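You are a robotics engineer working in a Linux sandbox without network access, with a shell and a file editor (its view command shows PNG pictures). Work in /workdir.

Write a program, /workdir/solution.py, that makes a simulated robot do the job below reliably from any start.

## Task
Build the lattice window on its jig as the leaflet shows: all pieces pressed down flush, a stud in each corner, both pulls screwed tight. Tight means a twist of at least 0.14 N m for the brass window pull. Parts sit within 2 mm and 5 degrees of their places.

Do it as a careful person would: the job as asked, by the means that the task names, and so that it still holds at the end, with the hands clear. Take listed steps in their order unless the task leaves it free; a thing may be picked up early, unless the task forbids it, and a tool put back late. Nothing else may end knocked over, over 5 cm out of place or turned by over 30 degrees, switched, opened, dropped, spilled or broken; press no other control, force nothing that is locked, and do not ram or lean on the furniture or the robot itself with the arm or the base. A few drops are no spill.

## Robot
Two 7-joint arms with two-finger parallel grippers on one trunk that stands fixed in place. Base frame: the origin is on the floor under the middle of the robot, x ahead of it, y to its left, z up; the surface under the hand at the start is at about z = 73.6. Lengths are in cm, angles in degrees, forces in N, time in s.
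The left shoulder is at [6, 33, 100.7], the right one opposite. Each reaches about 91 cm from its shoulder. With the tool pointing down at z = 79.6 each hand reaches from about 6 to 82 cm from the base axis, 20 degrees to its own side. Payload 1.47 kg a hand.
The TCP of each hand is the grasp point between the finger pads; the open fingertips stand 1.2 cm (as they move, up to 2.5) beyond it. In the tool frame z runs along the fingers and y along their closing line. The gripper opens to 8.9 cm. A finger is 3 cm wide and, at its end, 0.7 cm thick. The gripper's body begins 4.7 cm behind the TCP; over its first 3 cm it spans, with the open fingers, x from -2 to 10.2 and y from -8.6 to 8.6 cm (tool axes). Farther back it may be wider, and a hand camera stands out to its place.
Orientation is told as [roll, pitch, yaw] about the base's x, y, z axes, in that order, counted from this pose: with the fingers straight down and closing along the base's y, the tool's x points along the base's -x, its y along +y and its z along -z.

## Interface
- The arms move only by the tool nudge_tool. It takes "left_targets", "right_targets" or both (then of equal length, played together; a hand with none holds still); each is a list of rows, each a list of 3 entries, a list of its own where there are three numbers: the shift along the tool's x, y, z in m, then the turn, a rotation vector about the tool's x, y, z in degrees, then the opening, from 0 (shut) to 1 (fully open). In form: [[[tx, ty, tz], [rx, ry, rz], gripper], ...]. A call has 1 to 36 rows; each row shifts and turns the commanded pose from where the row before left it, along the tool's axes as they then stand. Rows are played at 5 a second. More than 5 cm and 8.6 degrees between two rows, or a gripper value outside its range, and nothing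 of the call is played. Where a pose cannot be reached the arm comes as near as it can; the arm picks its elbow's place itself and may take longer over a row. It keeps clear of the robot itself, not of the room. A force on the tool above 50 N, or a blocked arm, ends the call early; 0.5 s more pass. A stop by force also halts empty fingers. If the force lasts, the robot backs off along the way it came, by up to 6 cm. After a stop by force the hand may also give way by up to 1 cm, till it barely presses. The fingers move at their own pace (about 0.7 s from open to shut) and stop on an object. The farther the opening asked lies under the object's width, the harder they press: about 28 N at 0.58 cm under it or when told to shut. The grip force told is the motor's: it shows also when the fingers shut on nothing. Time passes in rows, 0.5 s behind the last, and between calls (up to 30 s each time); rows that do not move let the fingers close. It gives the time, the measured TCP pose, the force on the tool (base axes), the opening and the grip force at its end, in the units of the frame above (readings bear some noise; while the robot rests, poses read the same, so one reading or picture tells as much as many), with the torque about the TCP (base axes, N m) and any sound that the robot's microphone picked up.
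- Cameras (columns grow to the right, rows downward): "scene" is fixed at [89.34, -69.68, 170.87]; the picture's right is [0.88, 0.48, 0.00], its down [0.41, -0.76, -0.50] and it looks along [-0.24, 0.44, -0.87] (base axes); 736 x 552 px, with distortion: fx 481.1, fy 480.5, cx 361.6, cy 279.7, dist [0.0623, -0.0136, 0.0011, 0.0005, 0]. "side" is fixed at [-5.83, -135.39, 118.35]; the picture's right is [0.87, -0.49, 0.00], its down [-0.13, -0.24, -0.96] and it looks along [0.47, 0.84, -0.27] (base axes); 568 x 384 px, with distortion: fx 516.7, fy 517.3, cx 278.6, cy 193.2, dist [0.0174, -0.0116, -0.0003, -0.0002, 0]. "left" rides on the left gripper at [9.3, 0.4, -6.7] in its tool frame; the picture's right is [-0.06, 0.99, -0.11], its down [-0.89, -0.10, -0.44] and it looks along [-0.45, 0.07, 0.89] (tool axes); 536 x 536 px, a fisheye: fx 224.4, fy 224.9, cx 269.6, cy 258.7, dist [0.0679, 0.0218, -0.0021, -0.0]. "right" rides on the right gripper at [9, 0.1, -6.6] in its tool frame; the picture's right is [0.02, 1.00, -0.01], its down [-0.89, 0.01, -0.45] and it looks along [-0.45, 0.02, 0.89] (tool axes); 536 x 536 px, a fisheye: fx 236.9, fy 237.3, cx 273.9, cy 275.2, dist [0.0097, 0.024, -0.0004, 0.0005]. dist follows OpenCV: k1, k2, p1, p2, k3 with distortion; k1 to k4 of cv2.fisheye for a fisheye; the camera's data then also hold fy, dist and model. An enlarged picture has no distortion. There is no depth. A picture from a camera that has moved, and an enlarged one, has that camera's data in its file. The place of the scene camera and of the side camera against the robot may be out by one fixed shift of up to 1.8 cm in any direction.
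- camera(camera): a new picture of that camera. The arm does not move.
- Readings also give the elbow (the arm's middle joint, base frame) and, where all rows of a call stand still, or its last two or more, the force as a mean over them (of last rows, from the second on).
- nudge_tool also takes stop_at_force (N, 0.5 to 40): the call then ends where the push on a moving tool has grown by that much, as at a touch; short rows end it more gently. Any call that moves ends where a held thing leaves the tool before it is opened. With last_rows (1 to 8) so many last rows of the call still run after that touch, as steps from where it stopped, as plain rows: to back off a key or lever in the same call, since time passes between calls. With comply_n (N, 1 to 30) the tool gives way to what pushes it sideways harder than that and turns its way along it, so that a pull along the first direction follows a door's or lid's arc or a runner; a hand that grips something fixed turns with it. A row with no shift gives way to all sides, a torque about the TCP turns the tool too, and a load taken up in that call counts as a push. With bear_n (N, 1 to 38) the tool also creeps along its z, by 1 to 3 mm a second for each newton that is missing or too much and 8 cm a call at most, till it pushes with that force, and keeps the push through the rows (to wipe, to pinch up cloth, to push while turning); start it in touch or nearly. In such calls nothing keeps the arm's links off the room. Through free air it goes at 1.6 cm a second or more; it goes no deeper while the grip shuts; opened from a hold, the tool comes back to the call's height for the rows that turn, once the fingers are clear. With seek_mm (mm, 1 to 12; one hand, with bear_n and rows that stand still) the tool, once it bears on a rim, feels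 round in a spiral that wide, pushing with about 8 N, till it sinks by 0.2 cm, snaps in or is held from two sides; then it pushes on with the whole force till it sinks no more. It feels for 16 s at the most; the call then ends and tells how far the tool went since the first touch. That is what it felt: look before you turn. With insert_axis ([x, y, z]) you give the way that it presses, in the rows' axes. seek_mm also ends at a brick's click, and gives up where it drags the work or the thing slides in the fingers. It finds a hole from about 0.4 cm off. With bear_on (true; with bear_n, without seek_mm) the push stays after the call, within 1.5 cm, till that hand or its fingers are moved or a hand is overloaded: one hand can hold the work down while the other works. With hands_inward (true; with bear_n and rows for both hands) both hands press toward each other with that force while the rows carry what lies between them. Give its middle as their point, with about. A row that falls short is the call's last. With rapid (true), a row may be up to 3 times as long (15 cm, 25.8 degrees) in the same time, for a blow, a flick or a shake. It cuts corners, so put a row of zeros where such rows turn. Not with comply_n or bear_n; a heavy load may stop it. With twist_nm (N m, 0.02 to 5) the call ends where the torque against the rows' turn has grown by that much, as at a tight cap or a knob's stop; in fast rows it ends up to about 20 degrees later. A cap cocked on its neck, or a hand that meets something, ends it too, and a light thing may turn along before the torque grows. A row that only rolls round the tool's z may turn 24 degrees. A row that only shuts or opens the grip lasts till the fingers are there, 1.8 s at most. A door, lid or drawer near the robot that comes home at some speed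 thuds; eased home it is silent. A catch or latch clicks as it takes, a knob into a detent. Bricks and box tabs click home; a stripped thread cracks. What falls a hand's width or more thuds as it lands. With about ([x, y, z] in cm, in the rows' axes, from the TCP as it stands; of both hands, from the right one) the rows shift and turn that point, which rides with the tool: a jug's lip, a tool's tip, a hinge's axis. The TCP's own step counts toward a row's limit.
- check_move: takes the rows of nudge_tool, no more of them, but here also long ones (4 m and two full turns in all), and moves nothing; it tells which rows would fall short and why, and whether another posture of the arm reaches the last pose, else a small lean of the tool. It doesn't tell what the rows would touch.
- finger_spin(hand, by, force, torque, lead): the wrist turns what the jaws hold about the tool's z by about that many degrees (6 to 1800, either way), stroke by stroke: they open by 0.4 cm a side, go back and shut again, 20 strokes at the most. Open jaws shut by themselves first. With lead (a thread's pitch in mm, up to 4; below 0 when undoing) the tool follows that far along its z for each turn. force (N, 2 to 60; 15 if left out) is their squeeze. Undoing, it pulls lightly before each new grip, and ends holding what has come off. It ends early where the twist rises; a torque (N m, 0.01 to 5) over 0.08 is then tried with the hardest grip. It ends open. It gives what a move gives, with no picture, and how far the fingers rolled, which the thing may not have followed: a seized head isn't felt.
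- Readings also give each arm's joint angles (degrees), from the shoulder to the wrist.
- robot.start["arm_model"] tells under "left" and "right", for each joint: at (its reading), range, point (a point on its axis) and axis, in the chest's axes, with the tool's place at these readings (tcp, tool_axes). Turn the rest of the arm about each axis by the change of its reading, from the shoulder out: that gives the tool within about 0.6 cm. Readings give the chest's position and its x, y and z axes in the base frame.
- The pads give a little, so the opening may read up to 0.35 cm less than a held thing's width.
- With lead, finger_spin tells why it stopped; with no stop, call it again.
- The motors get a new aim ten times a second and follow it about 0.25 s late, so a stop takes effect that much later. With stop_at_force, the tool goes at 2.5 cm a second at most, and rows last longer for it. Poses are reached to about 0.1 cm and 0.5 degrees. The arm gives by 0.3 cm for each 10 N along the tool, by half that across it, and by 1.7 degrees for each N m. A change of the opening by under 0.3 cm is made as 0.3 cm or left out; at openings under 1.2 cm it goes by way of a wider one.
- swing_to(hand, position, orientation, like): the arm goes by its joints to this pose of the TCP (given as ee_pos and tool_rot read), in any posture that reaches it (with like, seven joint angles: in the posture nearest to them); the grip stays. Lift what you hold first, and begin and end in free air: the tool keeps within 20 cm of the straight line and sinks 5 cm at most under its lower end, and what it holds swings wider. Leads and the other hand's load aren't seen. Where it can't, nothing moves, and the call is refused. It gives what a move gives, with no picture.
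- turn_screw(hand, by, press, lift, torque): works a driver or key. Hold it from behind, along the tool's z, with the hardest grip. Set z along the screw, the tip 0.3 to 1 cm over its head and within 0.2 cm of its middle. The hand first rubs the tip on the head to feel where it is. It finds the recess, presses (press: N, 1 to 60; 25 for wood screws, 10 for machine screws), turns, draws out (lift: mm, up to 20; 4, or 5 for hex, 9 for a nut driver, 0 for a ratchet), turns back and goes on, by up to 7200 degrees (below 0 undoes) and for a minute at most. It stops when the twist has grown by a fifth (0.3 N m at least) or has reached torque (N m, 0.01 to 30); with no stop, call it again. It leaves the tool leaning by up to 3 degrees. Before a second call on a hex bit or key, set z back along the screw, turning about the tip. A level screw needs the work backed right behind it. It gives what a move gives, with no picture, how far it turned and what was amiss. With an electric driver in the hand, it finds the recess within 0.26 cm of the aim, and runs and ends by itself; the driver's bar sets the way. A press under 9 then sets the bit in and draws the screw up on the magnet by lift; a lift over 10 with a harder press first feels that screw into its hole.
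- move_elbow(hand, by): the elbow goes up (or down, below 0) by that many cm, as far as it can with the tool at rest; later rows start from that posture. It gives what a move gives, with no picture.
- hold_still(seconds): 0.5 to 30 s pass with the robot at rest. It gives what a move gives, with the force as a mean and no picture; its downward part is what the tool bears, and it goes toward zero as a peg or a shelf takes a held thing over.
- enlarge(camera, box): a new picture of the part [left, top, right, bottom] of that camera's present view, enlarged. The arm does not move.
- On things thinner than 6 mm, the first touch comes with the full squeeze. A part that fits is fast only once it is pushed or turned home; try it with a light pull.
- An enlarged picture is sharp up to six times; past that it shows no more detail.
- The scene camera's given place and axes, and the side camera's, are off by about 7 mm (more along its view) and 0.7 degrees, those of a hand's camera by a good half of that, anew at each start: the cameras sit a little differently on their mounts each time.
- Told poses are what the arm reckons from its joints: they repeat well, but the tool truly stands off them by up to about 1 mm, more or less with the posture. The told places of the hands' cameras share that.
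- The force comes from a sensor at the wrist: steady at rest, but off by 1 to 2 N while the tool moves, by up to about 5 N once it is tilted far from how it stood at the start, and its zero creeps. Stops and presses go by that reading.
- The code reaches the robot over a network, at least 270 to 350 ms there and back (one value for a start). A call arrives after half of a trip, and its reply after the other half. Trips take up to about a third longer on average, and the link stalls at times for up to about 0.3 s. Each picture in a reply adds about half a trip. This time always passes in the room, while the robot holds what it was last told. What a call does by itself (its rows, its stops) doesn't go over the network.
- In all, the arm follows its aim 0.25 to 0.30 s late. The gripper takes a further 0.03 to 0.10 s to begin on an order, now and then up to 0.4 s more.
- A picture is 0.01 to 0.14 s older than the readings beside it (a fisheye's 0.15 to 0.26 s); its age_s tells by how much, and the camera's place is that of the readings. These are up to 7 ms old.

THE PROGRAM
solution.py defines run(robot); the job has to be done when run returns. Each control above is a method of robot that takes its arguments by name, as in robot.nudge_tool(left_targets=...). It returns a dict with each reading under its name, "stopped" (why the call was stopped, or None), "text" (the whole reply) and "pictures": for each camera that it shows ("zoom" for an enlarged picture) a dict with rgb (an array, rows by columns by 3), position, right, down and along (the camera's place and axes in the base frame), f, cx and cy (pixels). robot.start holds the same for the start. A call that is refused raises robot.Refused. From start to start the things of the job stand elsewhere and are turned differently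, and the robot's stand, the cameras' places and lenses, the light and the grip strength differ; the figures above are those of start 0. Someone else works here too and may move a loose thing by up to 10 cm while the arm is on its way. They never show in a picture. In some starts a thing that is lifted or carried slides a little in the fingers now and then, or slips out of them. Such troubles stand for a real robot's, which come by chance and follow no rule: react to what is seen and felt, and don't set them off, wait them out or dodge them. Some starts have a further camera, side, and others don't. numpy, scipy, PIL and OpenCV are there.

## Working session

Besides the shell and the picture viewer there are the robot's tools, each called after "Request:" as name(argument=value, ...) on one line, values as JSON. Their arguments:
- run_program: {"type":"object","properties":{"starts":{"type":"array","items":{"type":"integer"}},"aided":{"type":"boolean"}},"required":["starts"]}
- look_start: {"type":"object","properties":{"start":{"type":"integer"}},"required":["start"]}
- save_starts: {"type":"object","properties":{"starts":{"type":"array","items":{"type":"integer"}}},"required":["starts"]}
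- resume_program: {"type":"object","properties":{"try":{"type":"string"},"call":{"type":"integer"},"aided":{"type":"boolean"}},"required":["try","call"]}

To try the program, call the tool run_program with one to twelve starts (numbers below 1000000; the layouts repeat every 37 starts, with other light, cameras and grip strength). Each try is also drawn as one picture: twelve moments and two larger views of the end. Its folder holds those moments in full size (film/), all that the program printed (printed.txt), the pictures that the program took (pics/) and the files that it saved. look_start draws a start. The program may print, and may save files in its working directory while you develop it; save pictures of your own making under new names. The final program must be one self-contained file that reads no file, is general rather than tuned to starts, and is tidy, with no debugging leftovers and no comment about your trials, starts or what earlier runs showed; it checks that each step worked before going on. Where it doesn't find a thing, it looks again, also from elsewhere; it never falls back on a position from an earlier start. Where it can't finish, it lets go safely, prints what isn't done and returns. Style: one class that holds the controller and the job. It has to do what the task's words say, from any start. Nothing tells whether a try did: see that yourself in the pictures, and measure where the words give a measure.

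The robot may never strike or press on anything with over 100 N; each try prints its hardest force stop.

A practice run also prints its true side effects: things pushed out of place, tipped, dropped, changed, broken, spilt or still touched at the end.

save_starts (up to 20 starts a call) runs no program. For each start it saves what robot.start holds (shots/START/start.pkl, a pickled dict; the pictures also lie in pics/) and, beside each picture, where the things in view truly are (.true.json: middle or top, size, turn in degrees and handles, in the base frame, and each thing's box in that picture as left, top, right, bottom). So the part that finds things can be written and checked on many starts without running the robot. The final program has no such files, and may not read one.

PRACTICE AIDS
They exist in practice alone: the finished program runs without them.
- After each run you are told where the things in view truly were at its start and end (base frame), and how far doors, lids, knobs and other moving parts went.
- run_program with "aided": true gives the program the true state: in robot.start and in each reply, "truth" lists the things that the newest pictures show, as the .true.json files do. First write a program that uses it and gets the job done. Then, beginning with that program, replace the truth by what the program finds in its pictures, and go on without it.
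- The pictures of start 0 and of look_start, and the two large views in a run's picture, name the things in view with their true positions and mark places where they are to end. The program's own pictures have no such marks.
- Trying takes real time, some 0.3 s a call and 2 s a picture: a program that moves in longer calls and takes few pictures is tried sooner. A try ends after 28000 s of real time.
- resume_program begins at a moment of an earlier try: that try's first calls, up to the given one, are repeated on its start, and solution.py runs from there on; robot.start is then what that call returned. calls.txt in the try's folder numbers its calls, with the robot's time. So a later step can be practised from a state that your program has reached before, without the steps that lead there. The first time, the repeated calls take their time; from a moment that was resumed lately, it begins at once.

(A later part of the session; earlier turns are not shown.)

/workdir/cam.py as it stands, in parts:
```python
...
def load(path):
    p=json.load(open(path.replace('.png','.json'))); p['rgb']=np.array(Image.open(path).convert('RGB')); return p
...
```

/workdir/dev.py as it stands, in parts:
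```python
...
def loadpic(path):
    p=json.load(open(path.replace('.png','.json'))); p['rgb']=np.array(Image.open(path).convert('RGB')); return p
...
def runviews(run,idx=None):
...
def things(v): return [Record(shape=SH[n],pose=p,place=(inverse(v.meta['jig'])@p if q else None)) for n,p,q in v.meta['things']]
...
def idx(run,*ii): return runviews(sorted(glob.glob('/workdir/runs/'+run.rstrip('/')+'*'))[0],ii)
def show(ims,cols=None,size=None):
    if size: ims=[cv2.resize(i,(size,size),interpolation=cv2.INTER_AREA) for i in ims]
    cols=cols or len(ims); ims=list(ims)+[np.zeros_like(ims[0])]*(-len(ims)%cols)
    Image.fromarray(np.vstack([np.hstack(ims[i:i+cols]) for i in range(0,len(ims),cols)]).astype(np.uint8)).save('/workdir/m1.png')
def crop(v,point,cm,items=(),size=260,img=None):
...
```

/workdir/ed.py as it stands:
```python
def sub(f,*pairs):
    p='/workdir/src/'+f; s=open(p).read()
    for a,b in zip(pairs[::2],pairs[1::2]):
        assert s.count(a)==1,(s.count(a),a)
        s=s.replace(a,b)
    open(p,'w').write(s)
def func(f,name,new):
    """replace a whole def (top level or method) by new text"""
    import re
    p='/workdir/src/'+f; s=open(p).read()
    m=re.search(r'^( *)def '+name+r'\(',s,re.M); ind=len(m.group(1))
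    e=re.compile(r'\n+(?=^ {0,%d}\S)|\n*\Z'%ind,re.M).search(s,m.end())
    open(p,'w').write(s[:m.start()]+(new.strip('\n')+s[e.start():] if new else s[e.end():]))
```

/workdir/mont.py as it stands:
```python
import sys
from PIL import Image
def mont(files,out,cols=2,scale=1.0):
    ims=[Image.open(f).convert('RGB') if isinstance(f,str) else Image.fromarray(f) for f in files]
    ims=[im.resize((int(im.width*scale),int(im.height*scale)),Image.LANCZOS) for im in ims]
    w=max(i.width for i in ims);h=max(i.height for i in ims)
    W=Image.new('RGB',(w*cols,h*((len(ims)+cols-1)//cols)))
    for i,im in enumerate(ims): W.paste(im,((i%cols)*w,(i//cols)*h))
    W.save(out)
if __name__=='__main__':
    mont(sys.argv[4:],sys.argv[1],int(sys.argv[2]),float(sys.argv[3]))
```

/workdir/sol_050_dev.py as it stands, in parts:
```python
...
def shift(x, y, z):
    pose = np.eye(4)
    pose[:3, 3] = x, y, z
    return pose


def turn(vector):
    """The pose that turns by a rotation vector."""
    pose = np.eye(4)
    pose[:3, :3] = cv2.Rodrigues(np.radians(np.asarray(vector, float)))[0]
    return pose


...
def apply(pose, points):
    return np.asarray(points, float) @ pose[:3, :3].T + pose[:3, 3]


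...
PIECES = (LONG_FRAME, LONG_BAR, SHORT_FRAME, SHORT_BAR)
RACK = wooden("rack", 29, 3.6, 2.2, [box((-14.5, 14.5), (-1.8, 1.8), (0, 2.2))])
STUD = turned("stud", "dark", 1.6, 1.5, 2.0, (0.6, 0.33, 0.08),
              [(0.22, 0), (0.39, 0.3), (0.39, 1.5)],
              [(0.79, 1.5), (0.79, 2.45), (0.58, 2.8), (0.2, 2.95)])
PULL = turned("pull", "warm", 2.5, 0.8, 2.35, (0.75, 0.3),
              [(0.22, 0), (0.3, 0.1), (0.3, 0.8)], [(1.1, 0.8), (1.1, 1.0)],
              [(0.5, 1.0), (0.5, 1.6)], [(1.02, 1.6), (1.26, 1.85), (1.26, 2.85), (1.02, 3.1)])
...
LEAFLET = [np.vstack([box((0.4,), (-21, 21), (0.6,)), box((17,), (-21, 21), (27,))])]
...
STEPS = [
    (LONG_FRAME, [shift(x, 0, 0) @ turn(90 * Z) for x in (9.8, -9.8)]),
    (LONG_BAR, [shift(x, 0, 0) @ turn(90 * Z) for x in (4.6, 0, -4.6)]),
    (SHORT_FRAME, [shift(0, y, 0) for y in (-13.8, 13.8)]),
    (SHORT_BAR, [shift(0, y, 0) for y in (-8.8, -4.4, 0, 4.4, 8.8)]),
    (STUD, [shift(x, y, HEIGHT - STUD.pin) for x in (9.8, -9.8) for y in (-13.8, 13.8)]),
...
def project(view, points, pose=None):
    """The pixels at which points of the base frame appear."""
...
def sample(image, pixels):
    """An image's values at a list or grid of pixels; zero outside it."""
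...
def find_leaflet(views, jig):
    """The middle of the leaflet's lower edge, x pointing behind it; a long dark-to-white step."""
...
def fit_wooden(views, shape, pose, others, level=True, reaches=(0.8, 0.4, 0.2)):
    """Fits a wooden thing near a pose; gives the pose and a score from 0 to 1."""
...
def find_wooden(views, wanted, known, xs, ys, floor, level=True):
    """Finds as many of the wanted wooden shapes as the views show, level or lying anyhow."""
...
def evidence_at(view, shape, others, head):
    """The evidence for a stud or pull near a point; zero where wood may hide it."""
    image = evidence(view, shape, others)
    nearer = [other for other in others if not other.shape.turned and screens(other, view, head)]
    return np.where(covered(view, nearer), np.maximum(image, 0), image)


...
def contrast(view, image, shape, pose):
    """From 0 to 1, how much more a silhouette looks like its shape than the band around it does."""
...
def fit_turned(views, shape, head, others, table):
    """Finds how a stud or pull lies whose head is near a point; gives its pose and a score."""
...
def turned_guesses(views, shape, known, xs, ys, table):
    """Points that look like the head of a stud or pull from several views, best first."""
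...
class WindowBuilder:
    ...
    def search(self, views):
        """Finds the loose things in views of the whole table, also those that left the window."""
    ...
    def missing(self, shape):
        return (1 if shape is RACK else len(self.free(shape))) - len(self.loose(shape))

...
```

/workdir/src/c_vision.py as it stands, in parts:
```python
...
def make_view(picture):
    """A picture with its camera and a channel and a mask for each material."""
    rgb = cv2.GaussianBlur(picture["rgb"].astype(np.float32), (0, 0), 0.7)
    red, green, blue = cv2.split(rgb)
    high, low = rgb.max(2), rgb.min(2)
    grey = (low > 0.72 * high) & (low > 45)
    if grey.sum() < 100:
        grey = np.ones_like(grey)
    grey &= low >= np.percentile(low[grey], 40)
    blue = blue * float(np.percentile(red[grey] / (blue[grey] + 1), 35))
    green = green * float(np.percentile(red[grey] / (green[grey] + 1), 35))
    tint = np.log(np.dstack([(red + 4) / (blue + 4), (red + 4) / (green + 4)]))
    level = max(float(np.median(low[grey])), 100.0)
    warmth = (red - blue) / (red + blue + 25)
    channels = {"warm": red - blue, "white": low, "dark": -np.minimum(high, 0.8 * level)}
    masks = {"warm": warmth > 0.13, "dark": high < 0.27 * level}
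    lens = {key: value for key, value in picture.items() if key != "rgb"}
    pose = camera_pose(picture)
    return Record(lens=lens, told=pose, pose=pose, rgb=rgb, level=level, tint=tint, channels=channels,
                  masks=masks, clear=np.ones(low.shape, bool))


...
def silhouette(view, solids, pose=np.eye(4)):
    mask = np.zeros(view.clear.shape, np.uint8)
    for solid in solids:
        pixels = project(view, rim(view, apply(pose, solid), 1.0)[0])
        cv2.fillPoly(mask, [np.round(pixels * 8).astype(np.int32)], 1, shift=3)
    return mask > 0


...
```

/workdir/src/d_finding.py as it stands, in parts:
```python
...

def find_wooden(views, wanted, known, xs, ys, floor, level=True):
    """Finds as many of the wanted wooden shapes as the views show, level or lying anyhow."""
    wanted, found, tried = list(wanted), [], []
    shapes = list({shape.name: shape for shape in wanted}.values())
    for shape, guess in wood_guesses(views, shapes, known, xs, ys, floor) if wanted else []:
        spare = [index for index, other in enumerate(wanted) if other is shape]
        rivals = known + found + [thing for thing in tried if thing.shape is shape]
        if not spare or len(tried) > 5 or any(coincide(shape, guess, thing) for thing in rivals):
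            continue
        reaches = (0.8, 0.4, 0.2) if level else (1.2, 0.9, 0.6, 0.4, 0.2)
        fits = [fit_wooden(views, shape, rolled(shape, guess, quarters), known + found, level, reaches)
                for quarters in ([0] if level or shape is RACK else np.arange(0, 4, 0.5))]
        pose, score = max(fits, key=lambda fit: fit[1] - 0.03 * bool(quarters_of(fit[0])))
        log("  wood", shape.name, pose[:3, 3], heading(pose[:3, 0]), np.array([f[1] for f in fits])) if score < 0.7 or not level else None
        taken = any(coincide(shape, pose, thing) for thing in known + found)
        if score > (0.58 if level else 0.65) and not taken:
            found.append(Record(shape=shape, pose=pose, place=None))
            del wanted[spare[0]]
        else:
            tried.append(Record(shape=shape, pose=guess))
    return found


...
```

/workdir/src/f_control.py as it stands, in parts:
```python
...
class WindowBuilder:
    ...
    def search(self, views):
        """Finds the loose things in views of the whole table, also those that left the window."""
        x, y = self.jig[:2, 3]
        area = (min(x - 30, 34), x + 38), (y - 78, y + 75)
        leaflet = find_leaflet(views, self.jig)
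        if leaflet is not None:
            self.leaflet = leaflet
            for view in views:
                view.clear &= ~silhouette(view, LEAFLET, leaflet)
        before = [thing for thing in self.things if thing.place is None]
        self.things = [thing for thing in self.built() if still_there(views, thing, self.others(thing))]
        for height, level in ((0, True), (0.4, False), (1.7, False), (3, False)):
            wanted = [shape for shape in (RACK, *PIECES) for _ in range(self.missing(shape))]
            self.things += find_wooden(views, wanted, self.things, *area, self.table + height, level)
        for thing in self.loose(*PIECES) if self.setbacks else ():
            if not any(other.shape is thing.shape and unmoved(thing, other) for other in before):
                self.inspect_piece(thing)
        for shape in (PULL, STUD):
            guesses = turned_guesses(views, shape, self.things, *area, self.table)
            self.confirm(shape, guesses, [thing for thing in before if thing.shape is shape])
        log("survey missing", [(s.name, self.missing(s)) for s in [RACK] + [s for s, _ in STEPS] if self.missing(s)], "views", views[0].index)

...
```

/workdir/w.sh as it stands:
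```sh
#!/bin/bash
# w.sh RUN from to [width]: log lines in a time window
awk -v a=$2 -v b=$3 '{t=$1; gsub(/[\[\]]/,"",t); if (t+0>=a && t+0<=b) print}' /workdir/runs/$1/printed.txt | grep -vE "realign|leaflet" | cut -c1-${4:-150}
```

```bash
cd /workdir && n=$(grep -n "SETBACK" runs/050_start59/printed.txt | head -1 | cut -d: -f1); grep -nE "SETBACK" runs/050_start59/printed.txt | head -3; sed -n "$((n-8)),$((n+34))p" runs/050_start59/printed.txt | grep -v leaflet | cut -c1-150
```

```text
64:[397] SETBACK 1
121:[674] SETBACK 1
150:[766] SETBACK 2
[341]   in hand [-0.02  0.    0.  ] [-0.    0.    0.24] 0.96
[341]   jig seen [ 0.03  0.05 -0.01] [ 0.06  0.01 -0.02] 0.94
[352]   lowered left -0.01 [-0.01  0.03] [-0.5, -0.3, 1.2] None
[374] plan long frame piece 0.73 [9.8 0.  0. ] 0
[374] take long frame piece left [-2.2   0.    0.71] 10 4.0
[381]   realign [-0.08 -0.23 -0.11]
[390]   closed  2.4 [0.05 0.05 0.07]
[397]   STOP stopped in row 18 (left hand): the held thing left the tool; the commanded pose is now the [71.08  3.67  7.97] [-0.09 -0.06  0.  ]
[397] SETBACK 1
A move for part 2 failed; looking at everything again.
[432]   wood long frame piece [70.84  2.71 74.03] 93.86 [0.57]
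[432]   wood rack [71.97 53.37 74.  ] 172.83 [0.19]
[432]   wood rack [71.39  2.43 74.04] 93.69 [0.34]
[432]   wood long lattice bar [44.71  0.78 74.12] 90.57 [0.46]
[432]   wood short lattice bar [44.64  4.4  74.1 ] 90.63 [0.42]
[432]   wood long frame piece [44.1   0.73 74.13] 90.51 [0.46]
[432]   wood long frame piece [70.44  2.74 75.92] 93.81 [0.99 0.64 0.8  0.81 0.77 0.63 0.66 0.92]
[432]   wood long lattice bar [44.86  0.76 74.97] 90.72 [0.49 0.52 0.42 0.53 0.56 0.53 0.45 0.51]
[432]   wood long lattice bar [69.33  2.93 75.46] 94.1 [0.2  0.32 0.29 0.32 0.08 0.29 0.25 0.3 ]
[432]   wood short lattice bar [43.94  4.57 73.28] 90.64 [0.61 0.53 0.46 0.52 0.51 0.56 0.4  0.53]
[432]   wood short lattice bar [88.78  4.97 74.41] 154.5 [0.02 0.01 0.01 0.   0.   0.01 0.01 0.01]
[432]   wood rack [43.58  2.71 74.03] 90.63 [0.55]
[432]   wood long lattice bar [72.27  1.93 75.92] 93.23 [0.43 0.26 0.27 0.36 0.49 0.49 0.48 0.45]
[432]   wood short lattice bar [86.87  5.62 75.67] 154.5 [0. 0. 0. 0. 0. 0. 0. 0.]
[432]   wood short lattice bar [ 79.03 -72.88  76.73] 4.55 [0.24 0.27 0.13 0.28 0.   0.   0.32 0.27]
[432]   wood short lattice bar [42.63  4.07 76.3 ] 84.24 [0.24 0.28 0.21 0.29 0.3  0.24 0.18 0.23]
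[432]   wood rack [43.39  0.4  75.65] 90.67 [0.63]
[432]   wood short lattice bar [86.02  6.86 77.03] 155.42 [0.01 0.   0.01 0.   0.   0.   0.   0.  ]
[459] inspect piece long frame piece [70.45  2.73 76.82] [0.19 0.19 0.21 0.18 0.99 0.41 0.48 0.39 0.67 0.52 0.47 0.78] -> 0 [-0.    0.01  1.  ] view 8
[459] survey missing [('rack', 1), ('long lattice bar', 1), ('short lattice bar', 4)] views 72
[498]   wood long frame piece [70.8   2.87 74.03] 93.81 [0.58]
[498]   wood rack [71.97 53.38 74.01] 172.92 [0.18]
[498]   wood rack [71.35  2.55 74.08] 93.73 [0.33]
[498]   wood long lattice bar [44.69  0.97 74.08] 90.76 [0.48]
[498]   wood short lattice bar [44.65  4.52 74.03] 90.9 [0.47]
[498]   wood long frame piece [44.1   0.91 74.08] 90.71 [0.43]
[498]   wood long frame piece [70.45  2.77 75.99] 93.67 [0.99 0.64 0.81 0.81 0.78 0.65 0.64 0.87]
[498]   wood long lattice bar [44.72  0.98 74.4 ] 90.85 [0.53 0.5  0.45 0.52 0.55 0.51 0.43 0.47]
[498]   wood short lattice bar [44.7   4.48 74.36] 90.79 [0.5  0.47 0.46 0.5  0.51 0.51 0.43 0.57]
[498]   wood long lattice bar [70.49  2.96 75.12] 93.74 [0.16 0.35 0.2  0.34 0.22 0.26 0.04 0.34]
[498]   wood long lattice bar [ 71.75 -42.49  74.21] 179.07 [0.65 0.45 0.41 0.37 0.44 0.44 0.43 0.44]
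```

```bash
cd /workdir && head -12 runs/050_start59/printed.txt | cut -c1-120; grep "survey missing" runs/050_start59/printed.txt | head -4 | cut -c1-140; cat > t18.py <<'EOF'
from dev import *
V=idx('050_start59',72,73,77,78,80,81)
ims=[v.rgb for v in V[:6]]; ms=[np.dstack([255*v.masks['warm'],255*v.masks['warm'],255*(~v.clear|v.masks['warm'])]) for v in V]
show([i.astype(np.uint8) for i in ims+ms],6,230)
EOF
python3 t18.py
```

```text
[18] jig [60.92  0.99 75.3 ] 0.97 1.0
[40] touch 75.21 [75.24]
[41] calibrated right [61.13  0.8  75.24] 0.89 [ 0.15 -0.35 -0.02] [-0.28  0.11  0.1 ] 0.99
[68] touch 75.2 [75.21]
[70] calibrated left [61.21  0.9  75.21] 0.42 [-0.03  0.5  -0.3 ] [-0.37  0.25  0.31] 0.98
[102] leaflet 0.39 79.98 -12.47 1.5
[102]   wood rack [71.16 53.52 74.  ] 172.73 [0.18]
[102]   wood long lattice bar [ 71.75 -42.5   74.2 ] -0.9 [0.58]
[102]   wood short lattice bar [ 76.94 -42.61  74.04] -1.19 [0.41]
[102]   wood long lattice bar [44.75  0.47 74.12] 90.56 [0.42]
[102]   wood short lattice bar [91.66  4.04 74.01] 154.5 [0.02]
[102]   wood short lattice bar [44.69  4.52 74.08] 90.62 [0.35]
[230] survey missing [('rack', 1), ('long lattice bar', 1), ('short lattice bar', 4), ('pull', 1)] views 7
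[319] survey missing [('long lattice bar', 1), ('short lattice bar', 4)] views 47
[459] survey missing [('rack', 1), ('long lattice bar', 1), ('short lattice bar', 4)] views 72
[498] survey missing [('long lattice bar', 1), ('short lattice bar', 4)] views 85
```

View /workdir/m1.png

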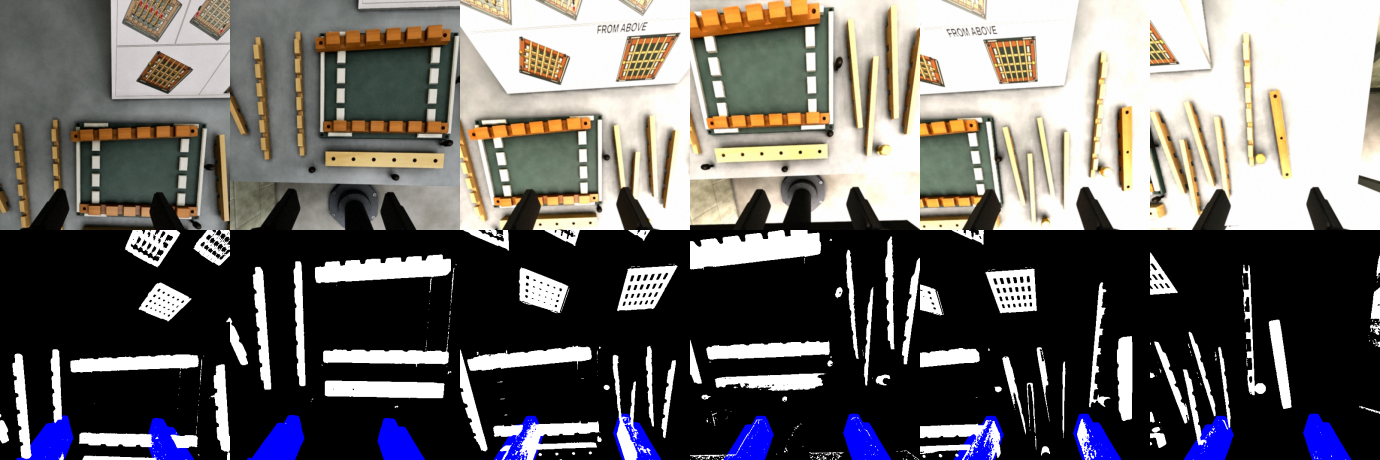

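```bash
cd /workdir && cat > t18.py <<'EOF'
from dev import *
V=idx('050_start59',77,78,80,81)
for v in V:
    raw=loadpic(v.file)['rgb'].astype(np.float32)
    for nm,P in (('bar',shift(62.1,-29.2,74)@turn(9*Z)),('bar',shift(58.4,-34.5,74)@turn(1*Z)),('table',shift(70,-38,72.2)),('table',shift(60,-60,72.2))):
        px=project(v,apply(P,np.outer(np.linspace(-8,8,17),X)+1.8*Z)); ok=sample(v.clear,px)>0.9
        if ok.sum()>3: s=sample(raw,px)[ok]; print(v.index,nm,np.percentile(s,10,axis=0),np.percentile(s,50,axis=0),np.percentile(s,90,axis=0),v.level)
rows=[]
for run in sorted(glob.glob('runs/0[245]*')):
    if not os.path.exists(run+'/views.pkl'): continue
    if len(pickle.load(open(run+'/views.pkl','rb')))<60: continue
    try: vs=runviews(run,[10,11,15,16])
    except Exception as e: continue
    for h in (vs[:2],vs[2:]):
        raw=np.concatenate([loadpic(v.file)['rgb'][::4,::4].reshape(-1,3) for v in h]); rows.append((float((raw.max(1)>250).mean()),os.path.basename(run).split('start')[1],*np.median(raw,0)))
rows=sorted(set((round(r[0],2),*r[1:]) for r in rows),key=lambda r:r[2]+100*r[0])
print(len(rows)); print([r[1:] for r in rows[:6]]); print(rows[-12:])
EOF
python3 t18.py | sed 's/np.float64//g'
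```

```text
77 bar [253.24 253.14 202.38] [254.2  254.31 220.88] [254.88 254.81 238.67] 253.3082733154297
77 bar [252.62 253.21 216.97] [255.   254.56 239.75] [255.   255.   251.07] 253.3082733154297
77 table [252.44 252.84 251.96] [254.68 254.81 254.74] [255. 255. 255.] 253.3082733154297
78 bar [252.41 252.76 193.6 ] [254.63 254.62 201.84] [255.   254.99 207.95] 225.9644012451172
78 bar [253.22 253.44 204.49] [254.5  254.57 210.03] [255.   255.   213.96] 225.9644012451172
80 bar [253.72 253.91 182.09] [254.58 254.63 207.28] [255.   255.   230.42] 253.54354858398438
80 bar [252.73 252.69 210.18] [254.37 253.74 225.37] [255.   255.   248.61] 253.54354858398438
80 table [251.94 253.36 252.1 ] [254.81 254.66 254.29] [255. 255. 255.] 253.54354858398438
81 bar [253.29 252.23 204.56] [254.5  254.5  208.75] [254.98 255.   216.02] 254.21258544921875
81 bar [253.3  253.61 211.73] [254.59 254.69 217.77] [255.   255.   225.98] 254.21258544921875
81 table [252.33 252.54 245.8 ] [254.12 254.38 253.75] [255.   254.85 254.55] 254.21258544921875
81 table [252.98 252.97 252.76] [254.53 254.5  254.29] [255.   254.98 254.99] 254.21258544921875
136
[('48', (66.0), (72.0), (70.0)), ('12', (76.0), (84.0), (84.0)), ('53', (76.0), (85.0), (78.0)), ('62', (77.0), (89.0), (83.0)), ('42', (80.0), (81.0), (72.0)), ('55', (80.0), (86.0), (81.0))]
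[(0.02, '20', (145.0), (162.0), (149.0)), (0.0, '47', (148.0), (153.0), (154.0)), (0.06, '38', (142.0), (163.0), (157.0)), (0.09, '40', (140.0), (145.0), (123.0)), (0.0, '25', (149.0), (165.0), (142.0)), (0.0, '78', (149.0), (156.0), (160.0)), (0.0, '26', (151.0), (166.0), (150.0)), (0.01, '37', (152.0), (164.0), (164.0)), (0.06, '4', (159.0), (173.0), (162.0)), (0.01, '51', (165.0), (162.0), (154.0)), (0.06, '43', (178.0), (176.0), (157.0)), (0.58, '59', (253.0), (249.0), (229.0))]
```

```bash
cd /workdir && cat > t18.py <<'EOF'
from dev import *
fs=sorted(glob.glob('runs/050_start59/pics/*.png'),key=lambda f:int(os.path.basename(f).split('_')[0]))[:24]
ims=[]
for f in fs:
    r=loadpic(f)['rgb']; ims.append(cv2.putText(cv2.resize(r,(170,170),interpolation=cv2.INTER_AREA),os.path.basename(f)[:-4],(2,12),0,0.4,(255,0,0)))
show(ims,8)
EOF
python3 t18.py
```

```text
(no output)
```

View /workdir/m1.png

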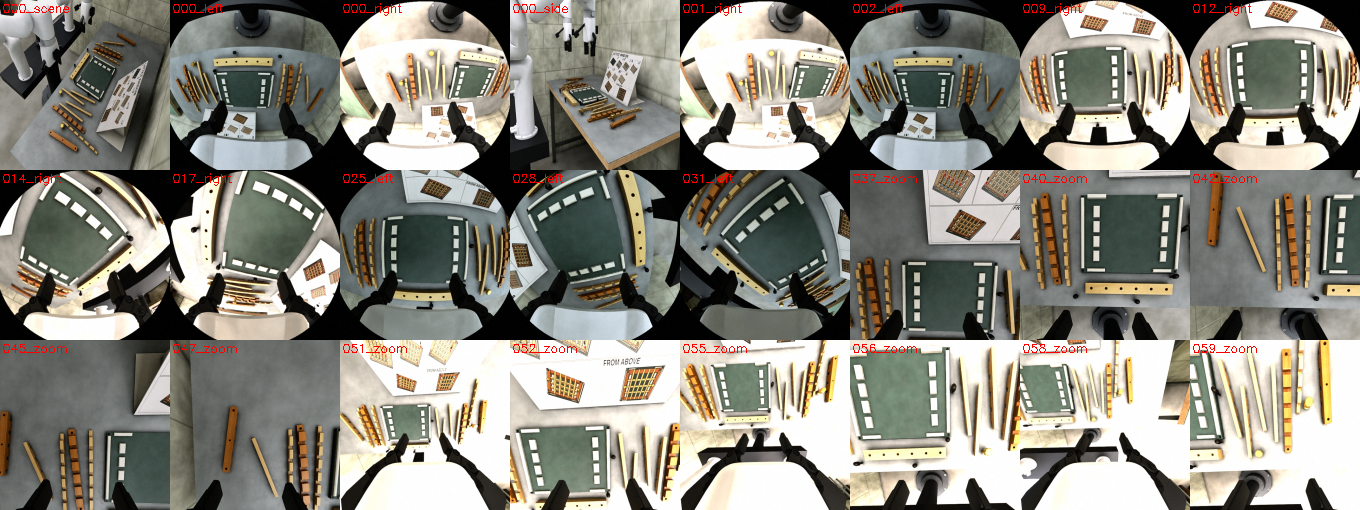

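Request:
save_starts(starts=[80,81,82,83,84,85,86,87,88,89,90,91,92,93,94,95,96,97,98,99])

```text
shots/80: start.pkl, pics/000_scene.true.json, pics/000_right.true.json, pics/000_left.true.json, pics/000_side.true.json
shots/81: start.pkl, pics/000_scene.true.json, pics/000_right.true.json, pics/000_left.true.json, pics/000_side.true.json
shots/82: start.pkl, pics/000_scene.true.json, pics/000_right.true.json, pics/000_left.true.json, pics/000_side.true.json
shots/83: start.pkl, pics/000_scene.true.json, pics/000_right.true.json, pics/000_left.true.json, pics/000_side.true.json
shots/84: start.pkl, pics/000_scene.true.json, pics/000_right.true.json, pics/000_left.true.json, pics/000_side.true.json
shots/85: start.pkl, pics/000_scene.true.json, pics/000_right.true.json, pics/000_left.true.json, pics/000_side.true.json
shots/86: start.pkl, pics/000_scene.true.json, pics/000_right.true.json, pics/000_left.true.json, pics/000_side.true.json
shots/87: start.pkl, pics/000_scene.true.json, pics/000_right.true.json, pics/000_left.true.json, pics/000_side.true.json
shots/88: start.pkl, pics/000_scene.true.json, pics/000_right.true.json, pics/000_left.true.json, pics/000_side.true.json
shots/89: start.pkl, pics/000_scene.true.json, pics/000_right.true.json, pics/000_left.true.json, pics/000_side.true.json
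shots/90: start.pkl, pics/000_scene.true.json, pics/000_right.true.json, pics/000_left.true.json, pics/000_side.true.json
shots/91: start.pkl, pics/000_scene.true.json, pics/000_right.true.json, pics/000_left.true.json, pics/000_side.true.json
shots/92: start.pkl, pics/000_scene.true.json, pics/000_right.true.json, pics/000_left.true.json, pics/000_side.true.json
shots/93: start.pkl, pics/000_scene.true.json, pics/000_right.true.json, pics/000_left.true.json, pics/000_side.true.json
shots/94: start.pkl, pics/000_scene.true.json, pics/000_right.true.json, pics/000_left.true.json, pics/000_side.true.json
shots/95: start.pkl, pics/000_scene.true.json, pics/000_right.true.json, pics/000_left.true.json, pics/000_side.true.json
shots/96: start.pkl, pics/000_scene.true.json, pics/000_right.true.json, pics/000_left.true.json, pics/000_side.true.json
shots/97: start.pkl, pics/000_scene.true.json, pics/000_right.true.json, pics/000_left.true.json, pics/000_side.true.json
shots/98: start.pkl, pics/000_scene.true.json, pics/000_right.true.json, pics/000_left.true.json, pics/000_side.true.json
shots/99: start.pkl, pics/000_scene.true.json, pics/000_right.true.json, pics/000_left.true.json, pics/000_side.true.json
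```

Request:
save_starts(starts=[111,112,113,114,115,116,117,118,119,120,121,122,123,124,125,126,127,128,129,130])

```text
shots/111: start.pkl, pics/000_scene.true.json, pics/000_right.true.json, pics/000_left.true.json, pics/000_side.true.json
shots/112: start.pkl, pics/000_scene.true.json, pics/000_right.true.json, pics/000_left.true.json, pics/000_side.true.json
shots/113: start.pkl, pics/000_scene.true.json, pics/000_right.true.json, pics/000_left.true.json, pics/000_side.true.json
shots/114: start.pkl, pics/000_scene.true.json, pics/000_right.true.json, pics/000_left.true.json, pics/000_side.true.json
shots/115: start.pkl, pics/000_scene.true.json, pics/000_right.true.json, pics/000_left.true.json, pics/000_side.true.json
shots/116: start.pkl, pics/000_scene.true.json, pics/000_right.true.json, pics/000_left.true.json, pics/000_side.true.json
shots/117: start.pkl, pics/000_scene.true.json, pics/000_right.true.json, pics/000_left.true.json, pics/000_side.true.json
shots/118: start.pkl, pics/000_scene.true.json, pics/000_right.true.json, pics/000_left.true.json, pics/000_side.true.json
shots/119: start.pkl, pics/000_scene.true.json, pics/000_right.true.json, pics/000_left.true.json, pics/000_side.true.json
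shots/120: start.pkl, pics/000_scene.true.json, pics/000_right.true.json, pics/000_left.true.json, pics/000_side.true.json
shots/121: start.pkl, pics/000_scene.true.json, pics/000_right.true.json, pics/000_left.true.json, pics/000_side.true.json
shots/122: start.pkl, pics/000_scene.true.json, pics/000_right.true.json, pics/000_left.true.json, pics/000_side.true.json
shots/123: start.pkl, pics/000_scene.true.json, pics/000_right.true.json, pics/000_left.true.json, pics/000_side.true.json
shots/124: start.pkl, pics/000_scene.true.json, pics/000_right.true.json, pics/000_left.true.json, pics/000_side.true.json
shots/125: start.pkl, pics/000_scene.true.json, pics/000_right.true.json, pics/000_left.true.json, pics/000_side.true.json
shots/126: start.pkl, pics/000_scene.true.json, pics/000_right.true.json, pics/000_left.true.json, pics/000_side.true.json
shots/127: start.pkl, pics/000_scene.true.json, pics/000_right.true.json, pics/000_left.true.json, pics/000_side.true.json
shots/128: start.pkl, pics/000_scene.true.json, pics/000_right.true.json, pics/000_left.true.json, pics/000_side.true.json
shots/129: start.pkl, pics/000_scene.true.json, pics/000_right.true.json, pics/000_left.true.json, pics/000_side.true.json
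shots/130: start.pkl, pics/000_scene.true.json, pics/000_right.true.json, pics/000_left.true.json, pics/000_side.true.json
```

```bash
cd /workdir && cat > t19.py <<'EOF'
from dev import *
import re
F={}
for f in glob.glob('shots/*/pics/000_*.png')+glob.glob('runs/0[1245]*/pics/000_*.png'):
    if re.search(r'runs/04[89]|runs/04[1235 6]',f): continue
    s=int(re.search(r'(?:shots/|start)(\d+)',f)[1]); c=f.split('_')[-1][:-4]
    if c in('left','right'): F.setdefault((s,c),f)
R=[]
for (s,c),f in F.items():
    r=np.array(Image.open(f).convert('RGB')).astype(np.float32)[100:380,100:430]; g=r.mean(2)
    noise=np.median(np.abs(g-cv2.medianBlur(g,3))); sharp=np.percentile(np.abs(cv2.Laplacian(cv2.GaussianBlur(g,(0,0),0.7),-1)),99)/np.percentile(np.abs(cv2.Laplacian(cv2.GaussianBlur(g,(0,0),2),-1)),99)
    R.append((s,c[0],int(np.percentile(g,80)),round(float((r.max(2)>250).mean()),2),round(float(noise),1),round(float(sharp),1)))
print(len(R))
for k,n in ((2,'bright'),(3,'clip'),(4,'noise'),(5,'sharp')):
    S=sorted(R,key=lambda r:r[k]); print(n,[(f'{r[0]}{r[1]}',r[k]) for r in S[:5]],S[len(S)//2][k],[(f'{r[0]}{r[1]}',r[k]) for r in S[-9:]])
EOF
python3 t19.py
```

```text
200
bright [('113l', 92), ('129l', 93), ('99l', 95), ('124l', 95), ('62l', 95)] 132 [('21r', 174), ('78r', 175), ('4r', 176), ('14r', 177), ('90r', 178), ('37r', 178), ('85r', 180), ('117r', 186), ('59r', 252)]
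clip [('3r', 0.0), ('83l', 0.0), ('83r', 0.0), ('84l', 0.0), ('84r', 0.0)] 0.0 [('51l', 0.02), ('3l', 0.03), ('128l', 0.03), ('122l', 0.03), ('20r', 0.03), ('117r', 0.04), ('93r', 0.05), ('14r', 0.08), ('59r', 0.43)]
noise [('93r', 0.0), ('9r', 0.0), ('90l', 0.0), ('90r', 0.0), ('6r', 0.0)] 0.3 [('86l', 1.0), ('4l', 1.0), ('92l', 1.0), ('82l', 1.0), ('23r', 1.0), ('25l', 1.0), ('44l', 1.0), ('52r', 1.0), ('62r', 1.0)]
sharp [('5r', 2.2), ('6l', 2.2), ('76l', 2.2), ('99r', 2.3), ('17r', 2.3)] 3.1 [('122r', 4.0), ('49r', 4.0), ('61r', 4.1), ('53r', 4.2), ('20l', 4.2), ('52r', 4.2), ('121r', 4.3), ('63l', 4.3), ('120r', 4.4)]
```

```bash
cd /workdir && cat > /tmp/e.py <<'EOF'
from ed import *
sub('c_vision.py','''    grey &= low >= np.percentile(low[grey], 40)
    blue =''','''    level = max(float(np.percentile(low[grey], 70)), 100.0)
    grey &= high <= max(250, np.percentile(high[grey], 5))
    grey &= low >= np.percentile(low[grey], 40)
    blue =''','''    level = max(float(np.median(low[grey])), 100.0)
''','','''    masks = {"warm": warmth > 0.13, "dark": high < 0.27 * level}''','''    bleached = np.clip((red - 244) / 8, 0, 1)
    masks = {"warm": warmth > 0.13 - 0.115 * bleached, "dark": high < 0.27 * level}''')
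EOF
PYTHONPATH=/workdir python3 /tmp/e.py; cat > t18.py <<'EOF'
from dev import *
import sys
def log(*a): pass
for run in ('050_start59','044_start43','040_start40','040_start38'):
    i=int([l for l in open(glob.glob('runs/'+run)[0]+'/printed.txt') if 'survey missing' in l][0].split()[-1])
    V=idx(run,*range(i,i+10)); m=V[0].meta; x,y=m['jig'][:2,3]
    L=find_leaflet(V,m['jig'])
    for v in V: v.clear&=~silhouette(v,LEAFLET,L)
    T=find_wooden(V,[RACK]+[s for s,p in STEPS[:4] for _ in p],[],(min(x-30,34),x+38),(y-78,y+75),m['table'])
    print(run,len(T),[round(float(fit_wooden(V,t.shape,t.pose,[o for o in T if o is not t])[1]),2) for t in T])
    print([(round(float(s),2),h) for s,h in turned_guesses(V,PULL,T,(min(x-30,34),x+38),(y-78,y+75),m['table'])[:4]])
    if run=='050_start59':
        show([v.rgb.astype(np.uint8) for v in V[5:]]+[np.dstack([255*v.masks['warm'],255*v.masks['warm'],255*(~v.clear|v.masks['warm'])]).astype(np.uint8) for v in V[5:]],5,270)
EOF
python3 t18.py | grep -v "^  wood\|^leaflet"
```

```text
050_start59 12 [0.97, 0.96, 0.77, 0.96, 0.87, 0.98, 0.77, 0.68, 0.98, 0.7, 0.82, 0.57]
[(0.63, array([ 43.61, -28.5 ,  74.81])), (0.61, array([ 59.01, -44.9 ,  74.81])), (0.41, array([ 68.21, -34.3 ,  75.41])), (0.32, array([ 60.21, -34.3 ,  74.81]))]
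044_start43 13 [0.98, 0.99, 0.91, 0.88, 0.92, 0.76, 0.79, 0.95, 0.94, 0.82, 0.91, 0.97, 0.99]
[(0.67, array([60.4 , 10.44, 78.62])), (0.64, array([ 50.6 , -27.56,  76.22])), (0.28, array([ 28.  , -55.56,  79.22])), (0.25, array([ 45.6 , -73.16,  76.22]))]
040_start40 13 [0.93, 0.96, 0.82, 0.97, 0.87, 0.93, 0.94, 0.87, 0.95, 0.91, 0.91, 0.95, 0.99]
[(0.68, array([61.  , -2.23, 77.94])), (0.68, array([70.2 , -5.03, 77.94])), (0.18, array([ 77.  , -79.23,  75.54])), (0.15, array([99.  ,  4.77, 75.54]))]
040_start38 13 [0.94, 0.78, 0.88, 0.97, 0.87, 0.83, 0.96, 0.96, 0.98, 0.81, 0.99, 0.97, 0.99]
[(0.68, array([ 69.2 , -23.78,  77.63])), (0.66, array([54.6 ,  3.02, 76.43])), (0.56, array([ 57.8 , -23.58,  75.83])), (0.55, array([60.6 , -1.78, 75.83]))]
```

View /workdir/m1.png

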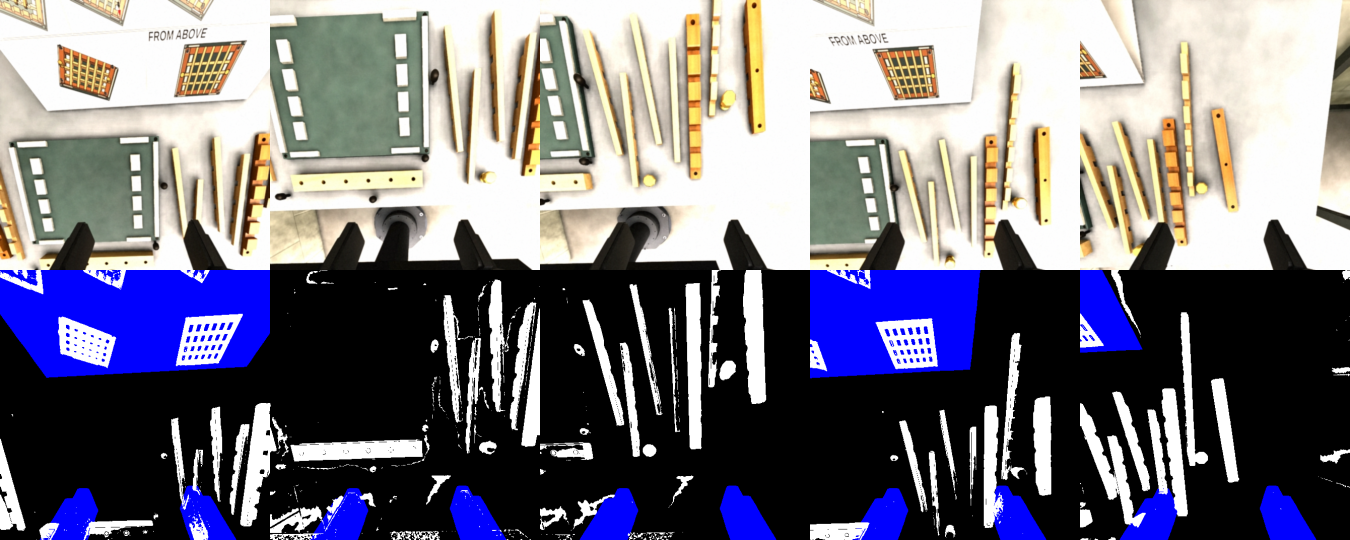

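```bash
cd /workdir && cat > /tmp/e.py <<'EOF'
from ed import *
sub('d_finding.py','def find_wooden(views, wanted, known, xs, ys, floor, level=True):','def find_wooden(views, wanted, known, xs, ys, floor, level, enough):',
'if score > (0.58 if level else 0.65) and not taken:','if score > enough and not taken:')
sub('f_control.py','''        for height, level in ((0, True), (0.4, False), (1.7, False), (3, False)):
            wanted = [shape for shape in (RACK, *PIECES) for _ in range(self.missing(shape))]
            self.things += find_wooden(views, wanted, self.things, *area, self.table + height, level)''',
'''        for height, level, enough in ((0, True, 0.58), (0.4, False, 0.65), (1.7, False, 0.65),
                                      (3, False, 0.65), (0, True, max(0.55 - 0.05 * self.setbacks, 0.35))):
            wanted = [shape for shape in (RACK, *PIECES) for _ in range(self.missing(shape))]
            self.things += find_wooden(views, wanted, self.things, *area, self.table + height, level, enough)''')
EOF
PYTHONPATH=/workdir python3 /tmp/e.py; cat > sm.sh <<'EOF'
#!/bin/bash
# summary of anomalies
for d in /workdir/runs/$1*; do echo "== $(basename $d) $(grep -o 'twist of [0-9.]*' $d/printed.txt | cut -c10- | xargs)"; grep -v '^[ .]*$' $d/printed.txt | grep -v realign | awk '/SETBACK/{print prev, "<<", $3} /PUT|SLID|ENDS|DRAG|DOUBT|LODGED|Not built|missing \[\(|handed|Error|refused/{print} /lowered left/{if ($4>0.6) print} /touch.*,/{print} /press/{for(i=1;i<NF;i++) if($i=="proud" && ($(i+1)>0.15||$(i+1)<-0.22)) print} {prev=substr($0,1,90)}' | cut -c1-${2:-110} | head -${3:-14}; done
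EOF
./sm.sh 050 | grep -v "^\[.*missing.*lattice bar', 4"
```

```text
== 050_start22 0.37 0.35
[200] DOUBTFUL stud [40.32 18.44 76.79] 0.67
[200] survey missing [('pull', 1)] views 7
[1286] inspect pull [ 61.2 -10.2   1.6] [ 0.46 -0.83 -0.33] 0.44 views 121  << 1
== 050_start23 0.49 0.25
[695]   SLID [ 0.85 -0.01 -0.35] [ 0.01  4.01 -0.15] 1.0
[773]   lowered left 1.0 [-0.78 -0.04] [2.0, -0.9, 0.4] None
[931]   closed stopped in row 7 (right hand): the force on the tool changed 1.67 [ 0.07 -0 << 1
[1006]   SLID [ 0.81  0.01 -0.1 ] [-0.04  2.38 -0.2 ] 0.73
== 050_start26 0.23 0.29
[256]   STOP stopped in row 1 (left hand): the held thing left the tool; the commanded pos << 1
[327]   STOP stopped in row 6 (left hand): the held thing left the tool; the commanded pos << 2
[1080] LODGED stud -0.06 -0.07 -0.3
[1576]   STOP stopped in row 6 (left hand): the held thing left the tool; the commanded po << 1
== 050_start57 0.40 0.36
[343]   lowered left 1.28 [0.02 0.03] [0.0, 0.0, 0.9] None
[343]   lowered left 1.28 [0.02 0.03] [0.0, 0.0, 0.9] None << 1
[460]   ENDS 27.878126
[460]   ENDS 27.878126 << 1
[712]   STOP stopped in row 12 (left hand): the held thing left the tool; the commanded po << 1
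== 050_start58 0.54 0.24
[216] DOUBTFUL stud [40.14 24.68 76.37] 0.68
== 050_start59 
[230] DOUBTFUL stud [40.36 18.46 76.01] 0.68
[397]   STOP stopped in row 18 (left hand): the held thing left the tool; the commanded po << 1
[653]   lowered left -0.06 [ 0.   -0.05] [-0.7, -1.5, 1.5] None << 1
== 050_start60 0.45 0.25
[836]   SLID [-0.89 -0.01  0.75] [ 0.03 -6.19  0.16] 0.78
[1017]   closed  2.81 [ 0.02  0.03 -0.05] << 1
[1240] LODGED stud 0.02 -0.04 -0.3
== 050_start61 0.38 0.37
[331]   lowered left 0.65 [0.05 0.06] [-0.9, -1.6, -0.9] None
== 050_start62 0.40 0.45
== 050_start63 0.22 0.30
[196] survey missing [('stud', 1)] views 7
== 050_start76 0.57 0.54
[202] DOUBTFUL stud [40.94 25.22 76.71] 0.67
[340]   SLID [-0.11  0.01  0.07] [-0.02  3.23 -0.13] 1.0
[697]   SLID [ 0.13 -0.02 -0.26] [ 0.05 -3.34 -0.17] 1.0
[900]   SLID [ 0.13 -0.02 -0.09] [ 0.06 -1.66 -0.13] 1.0
== 050_start79 0.44 0.26
[200] survey missing [('stud', 2)] views 7
[280] DOUBTFUL stud [ 34.94 -11.48  76.74] 0.67
[280] survey missing [('stud', 1)] views 41
[999]   SLID [ 0.4   0.01 -1.45] [-0.04 10.67 -0.08] 0.69
[1158]   press right [  9.8  -13.8    3.25] pitch 0.0 proud -0.04 [-0.2, -0.3, 0.6] None << 1
[1248] survey missing [('stud', 1)] views 135
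[1336] survey missing [('stud', 1)] views 160
[1336] survey missing [('stud', 1)] views 160 << 2
[1441] DOUBTFUL stud [ 35.1  -17.43  76.74] 0.63
[1752] screw right 0.0 180 << 1
```

```bash
cd /workdir && cat > t18.py <<'EOF'
from dev import *
import re
ims=[]
for run,pat in (('050_start22','40.32'),('050_start76','40.94'),('050_start79','35.1 ')):
    l=[l for l in open(f'runs/{run}/printed.txt') if re.search(r'inspect stud \[ ?'+pat,l)][0]; i=int(re.search(r'views (\d+)',l)[1]); print(l.strip())
    V=idx(run,i,i+1,i+2); m=V[0].meta; T=things(V[0]); head=np.array(re.search(r'stud \[(.*?)\]',l)[1].split(),float)+m['table']*Z
    pose,score=fit_turned(V,STUD,head,T,m['table'])
    for v in V:
        e=evidence_at(v,STUD,T,head); print(round(contrast(v,e,STUD,pose),2),v.pose[:3,3]-head); ims+=[crop(v,head,4,[(STUD.solids,pose)],size=210),crop(v,head,4,[(STUD.solids,pose)],size=210,img=np.dstack([127+127*e]*3))]
show(ims,6)
EOF
python3 t18.py; ./w.sh 050_start23 750 800; ./w.sh 050_start23 905 932;  ./w.sh 050_start57 300 345
```

```text
[165] inspect stud [40.32 18.44  1.99] [0. 0. 1.] 0.67 views 26
0.95 [-4.82 -7.41 16.92]
0.96 [ 4.14  0.51 16.94]
0.09 [ 7.12  8.5  16.92]
[178] inspect stud [40.94 25.22  1.98] [0. 0. 1.] 0.67 views 32
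0.98 [ 2.51 -8.04 15.82]
0.94 [ 6.52 -0.   15.76]
0.1 [ 7.52  7.98 15.79]
[1385] inspect stud [ 35.1  -17.43   2.09] [0. 0. 1.] 0.63 views 195
0.09 [12.4  -8.08 16.55]
0.89 [ 8.39 -0.12 16.56]
0.94 [ 1.42  7.92 16.53]
[773]   SOUGHT [-0.19 -0.06  1.02] [-0.78 -0.04  1.  ]  [ 2.1 -0.7  0.3]
[773]   lowered left 1.0 [-0.78 -0.04] [2.0, -0.9, 0.4] None
[775]   in hand [ 0.1 -0.   0. ] [0.   0.   0.13] 1.0
[775]   jig seen [-0.01 -0.   -0.01] [ 0.03 -0.01  0.04] 0.66
[920] plan short lattice bar 7.53 [0.  4.4 0. ] 0
[920] take short lattice bar right [-6.9   0.    1.01] 10 1.65
[931]   closed stopped in row 7 (right hand): the force on the tool changed 1.67 [ 0.07 -0.04  0.34]
[317] plan long lattice bar 0.26 [-4.6  0.   0. ] 0
[317] take long lattice bar right [-2.2   0.    0.45] 0 2.3
[332]   closed  1.2 [ 0.02 -0.04  0.01]
[338]   in hand [ 0.05 -0.   -0.  ] [ 0.   -0.   -0.17] 1.0
[338]   jig seen [ 0.03 -0.   -0.  ] [ 0.08  0.01 -0.04] 0.85
[340]   STOP stopped in row 2 (right hand): the held thing left the tool; the commanded pose is now the [63.34  3.73  6.13] [-0.02 -0.06  0.02]
[343]   lowered left 1.28 [0.02 0.03] [0.0, 0.0, 0.9] None
[345] SETBACK 1
```

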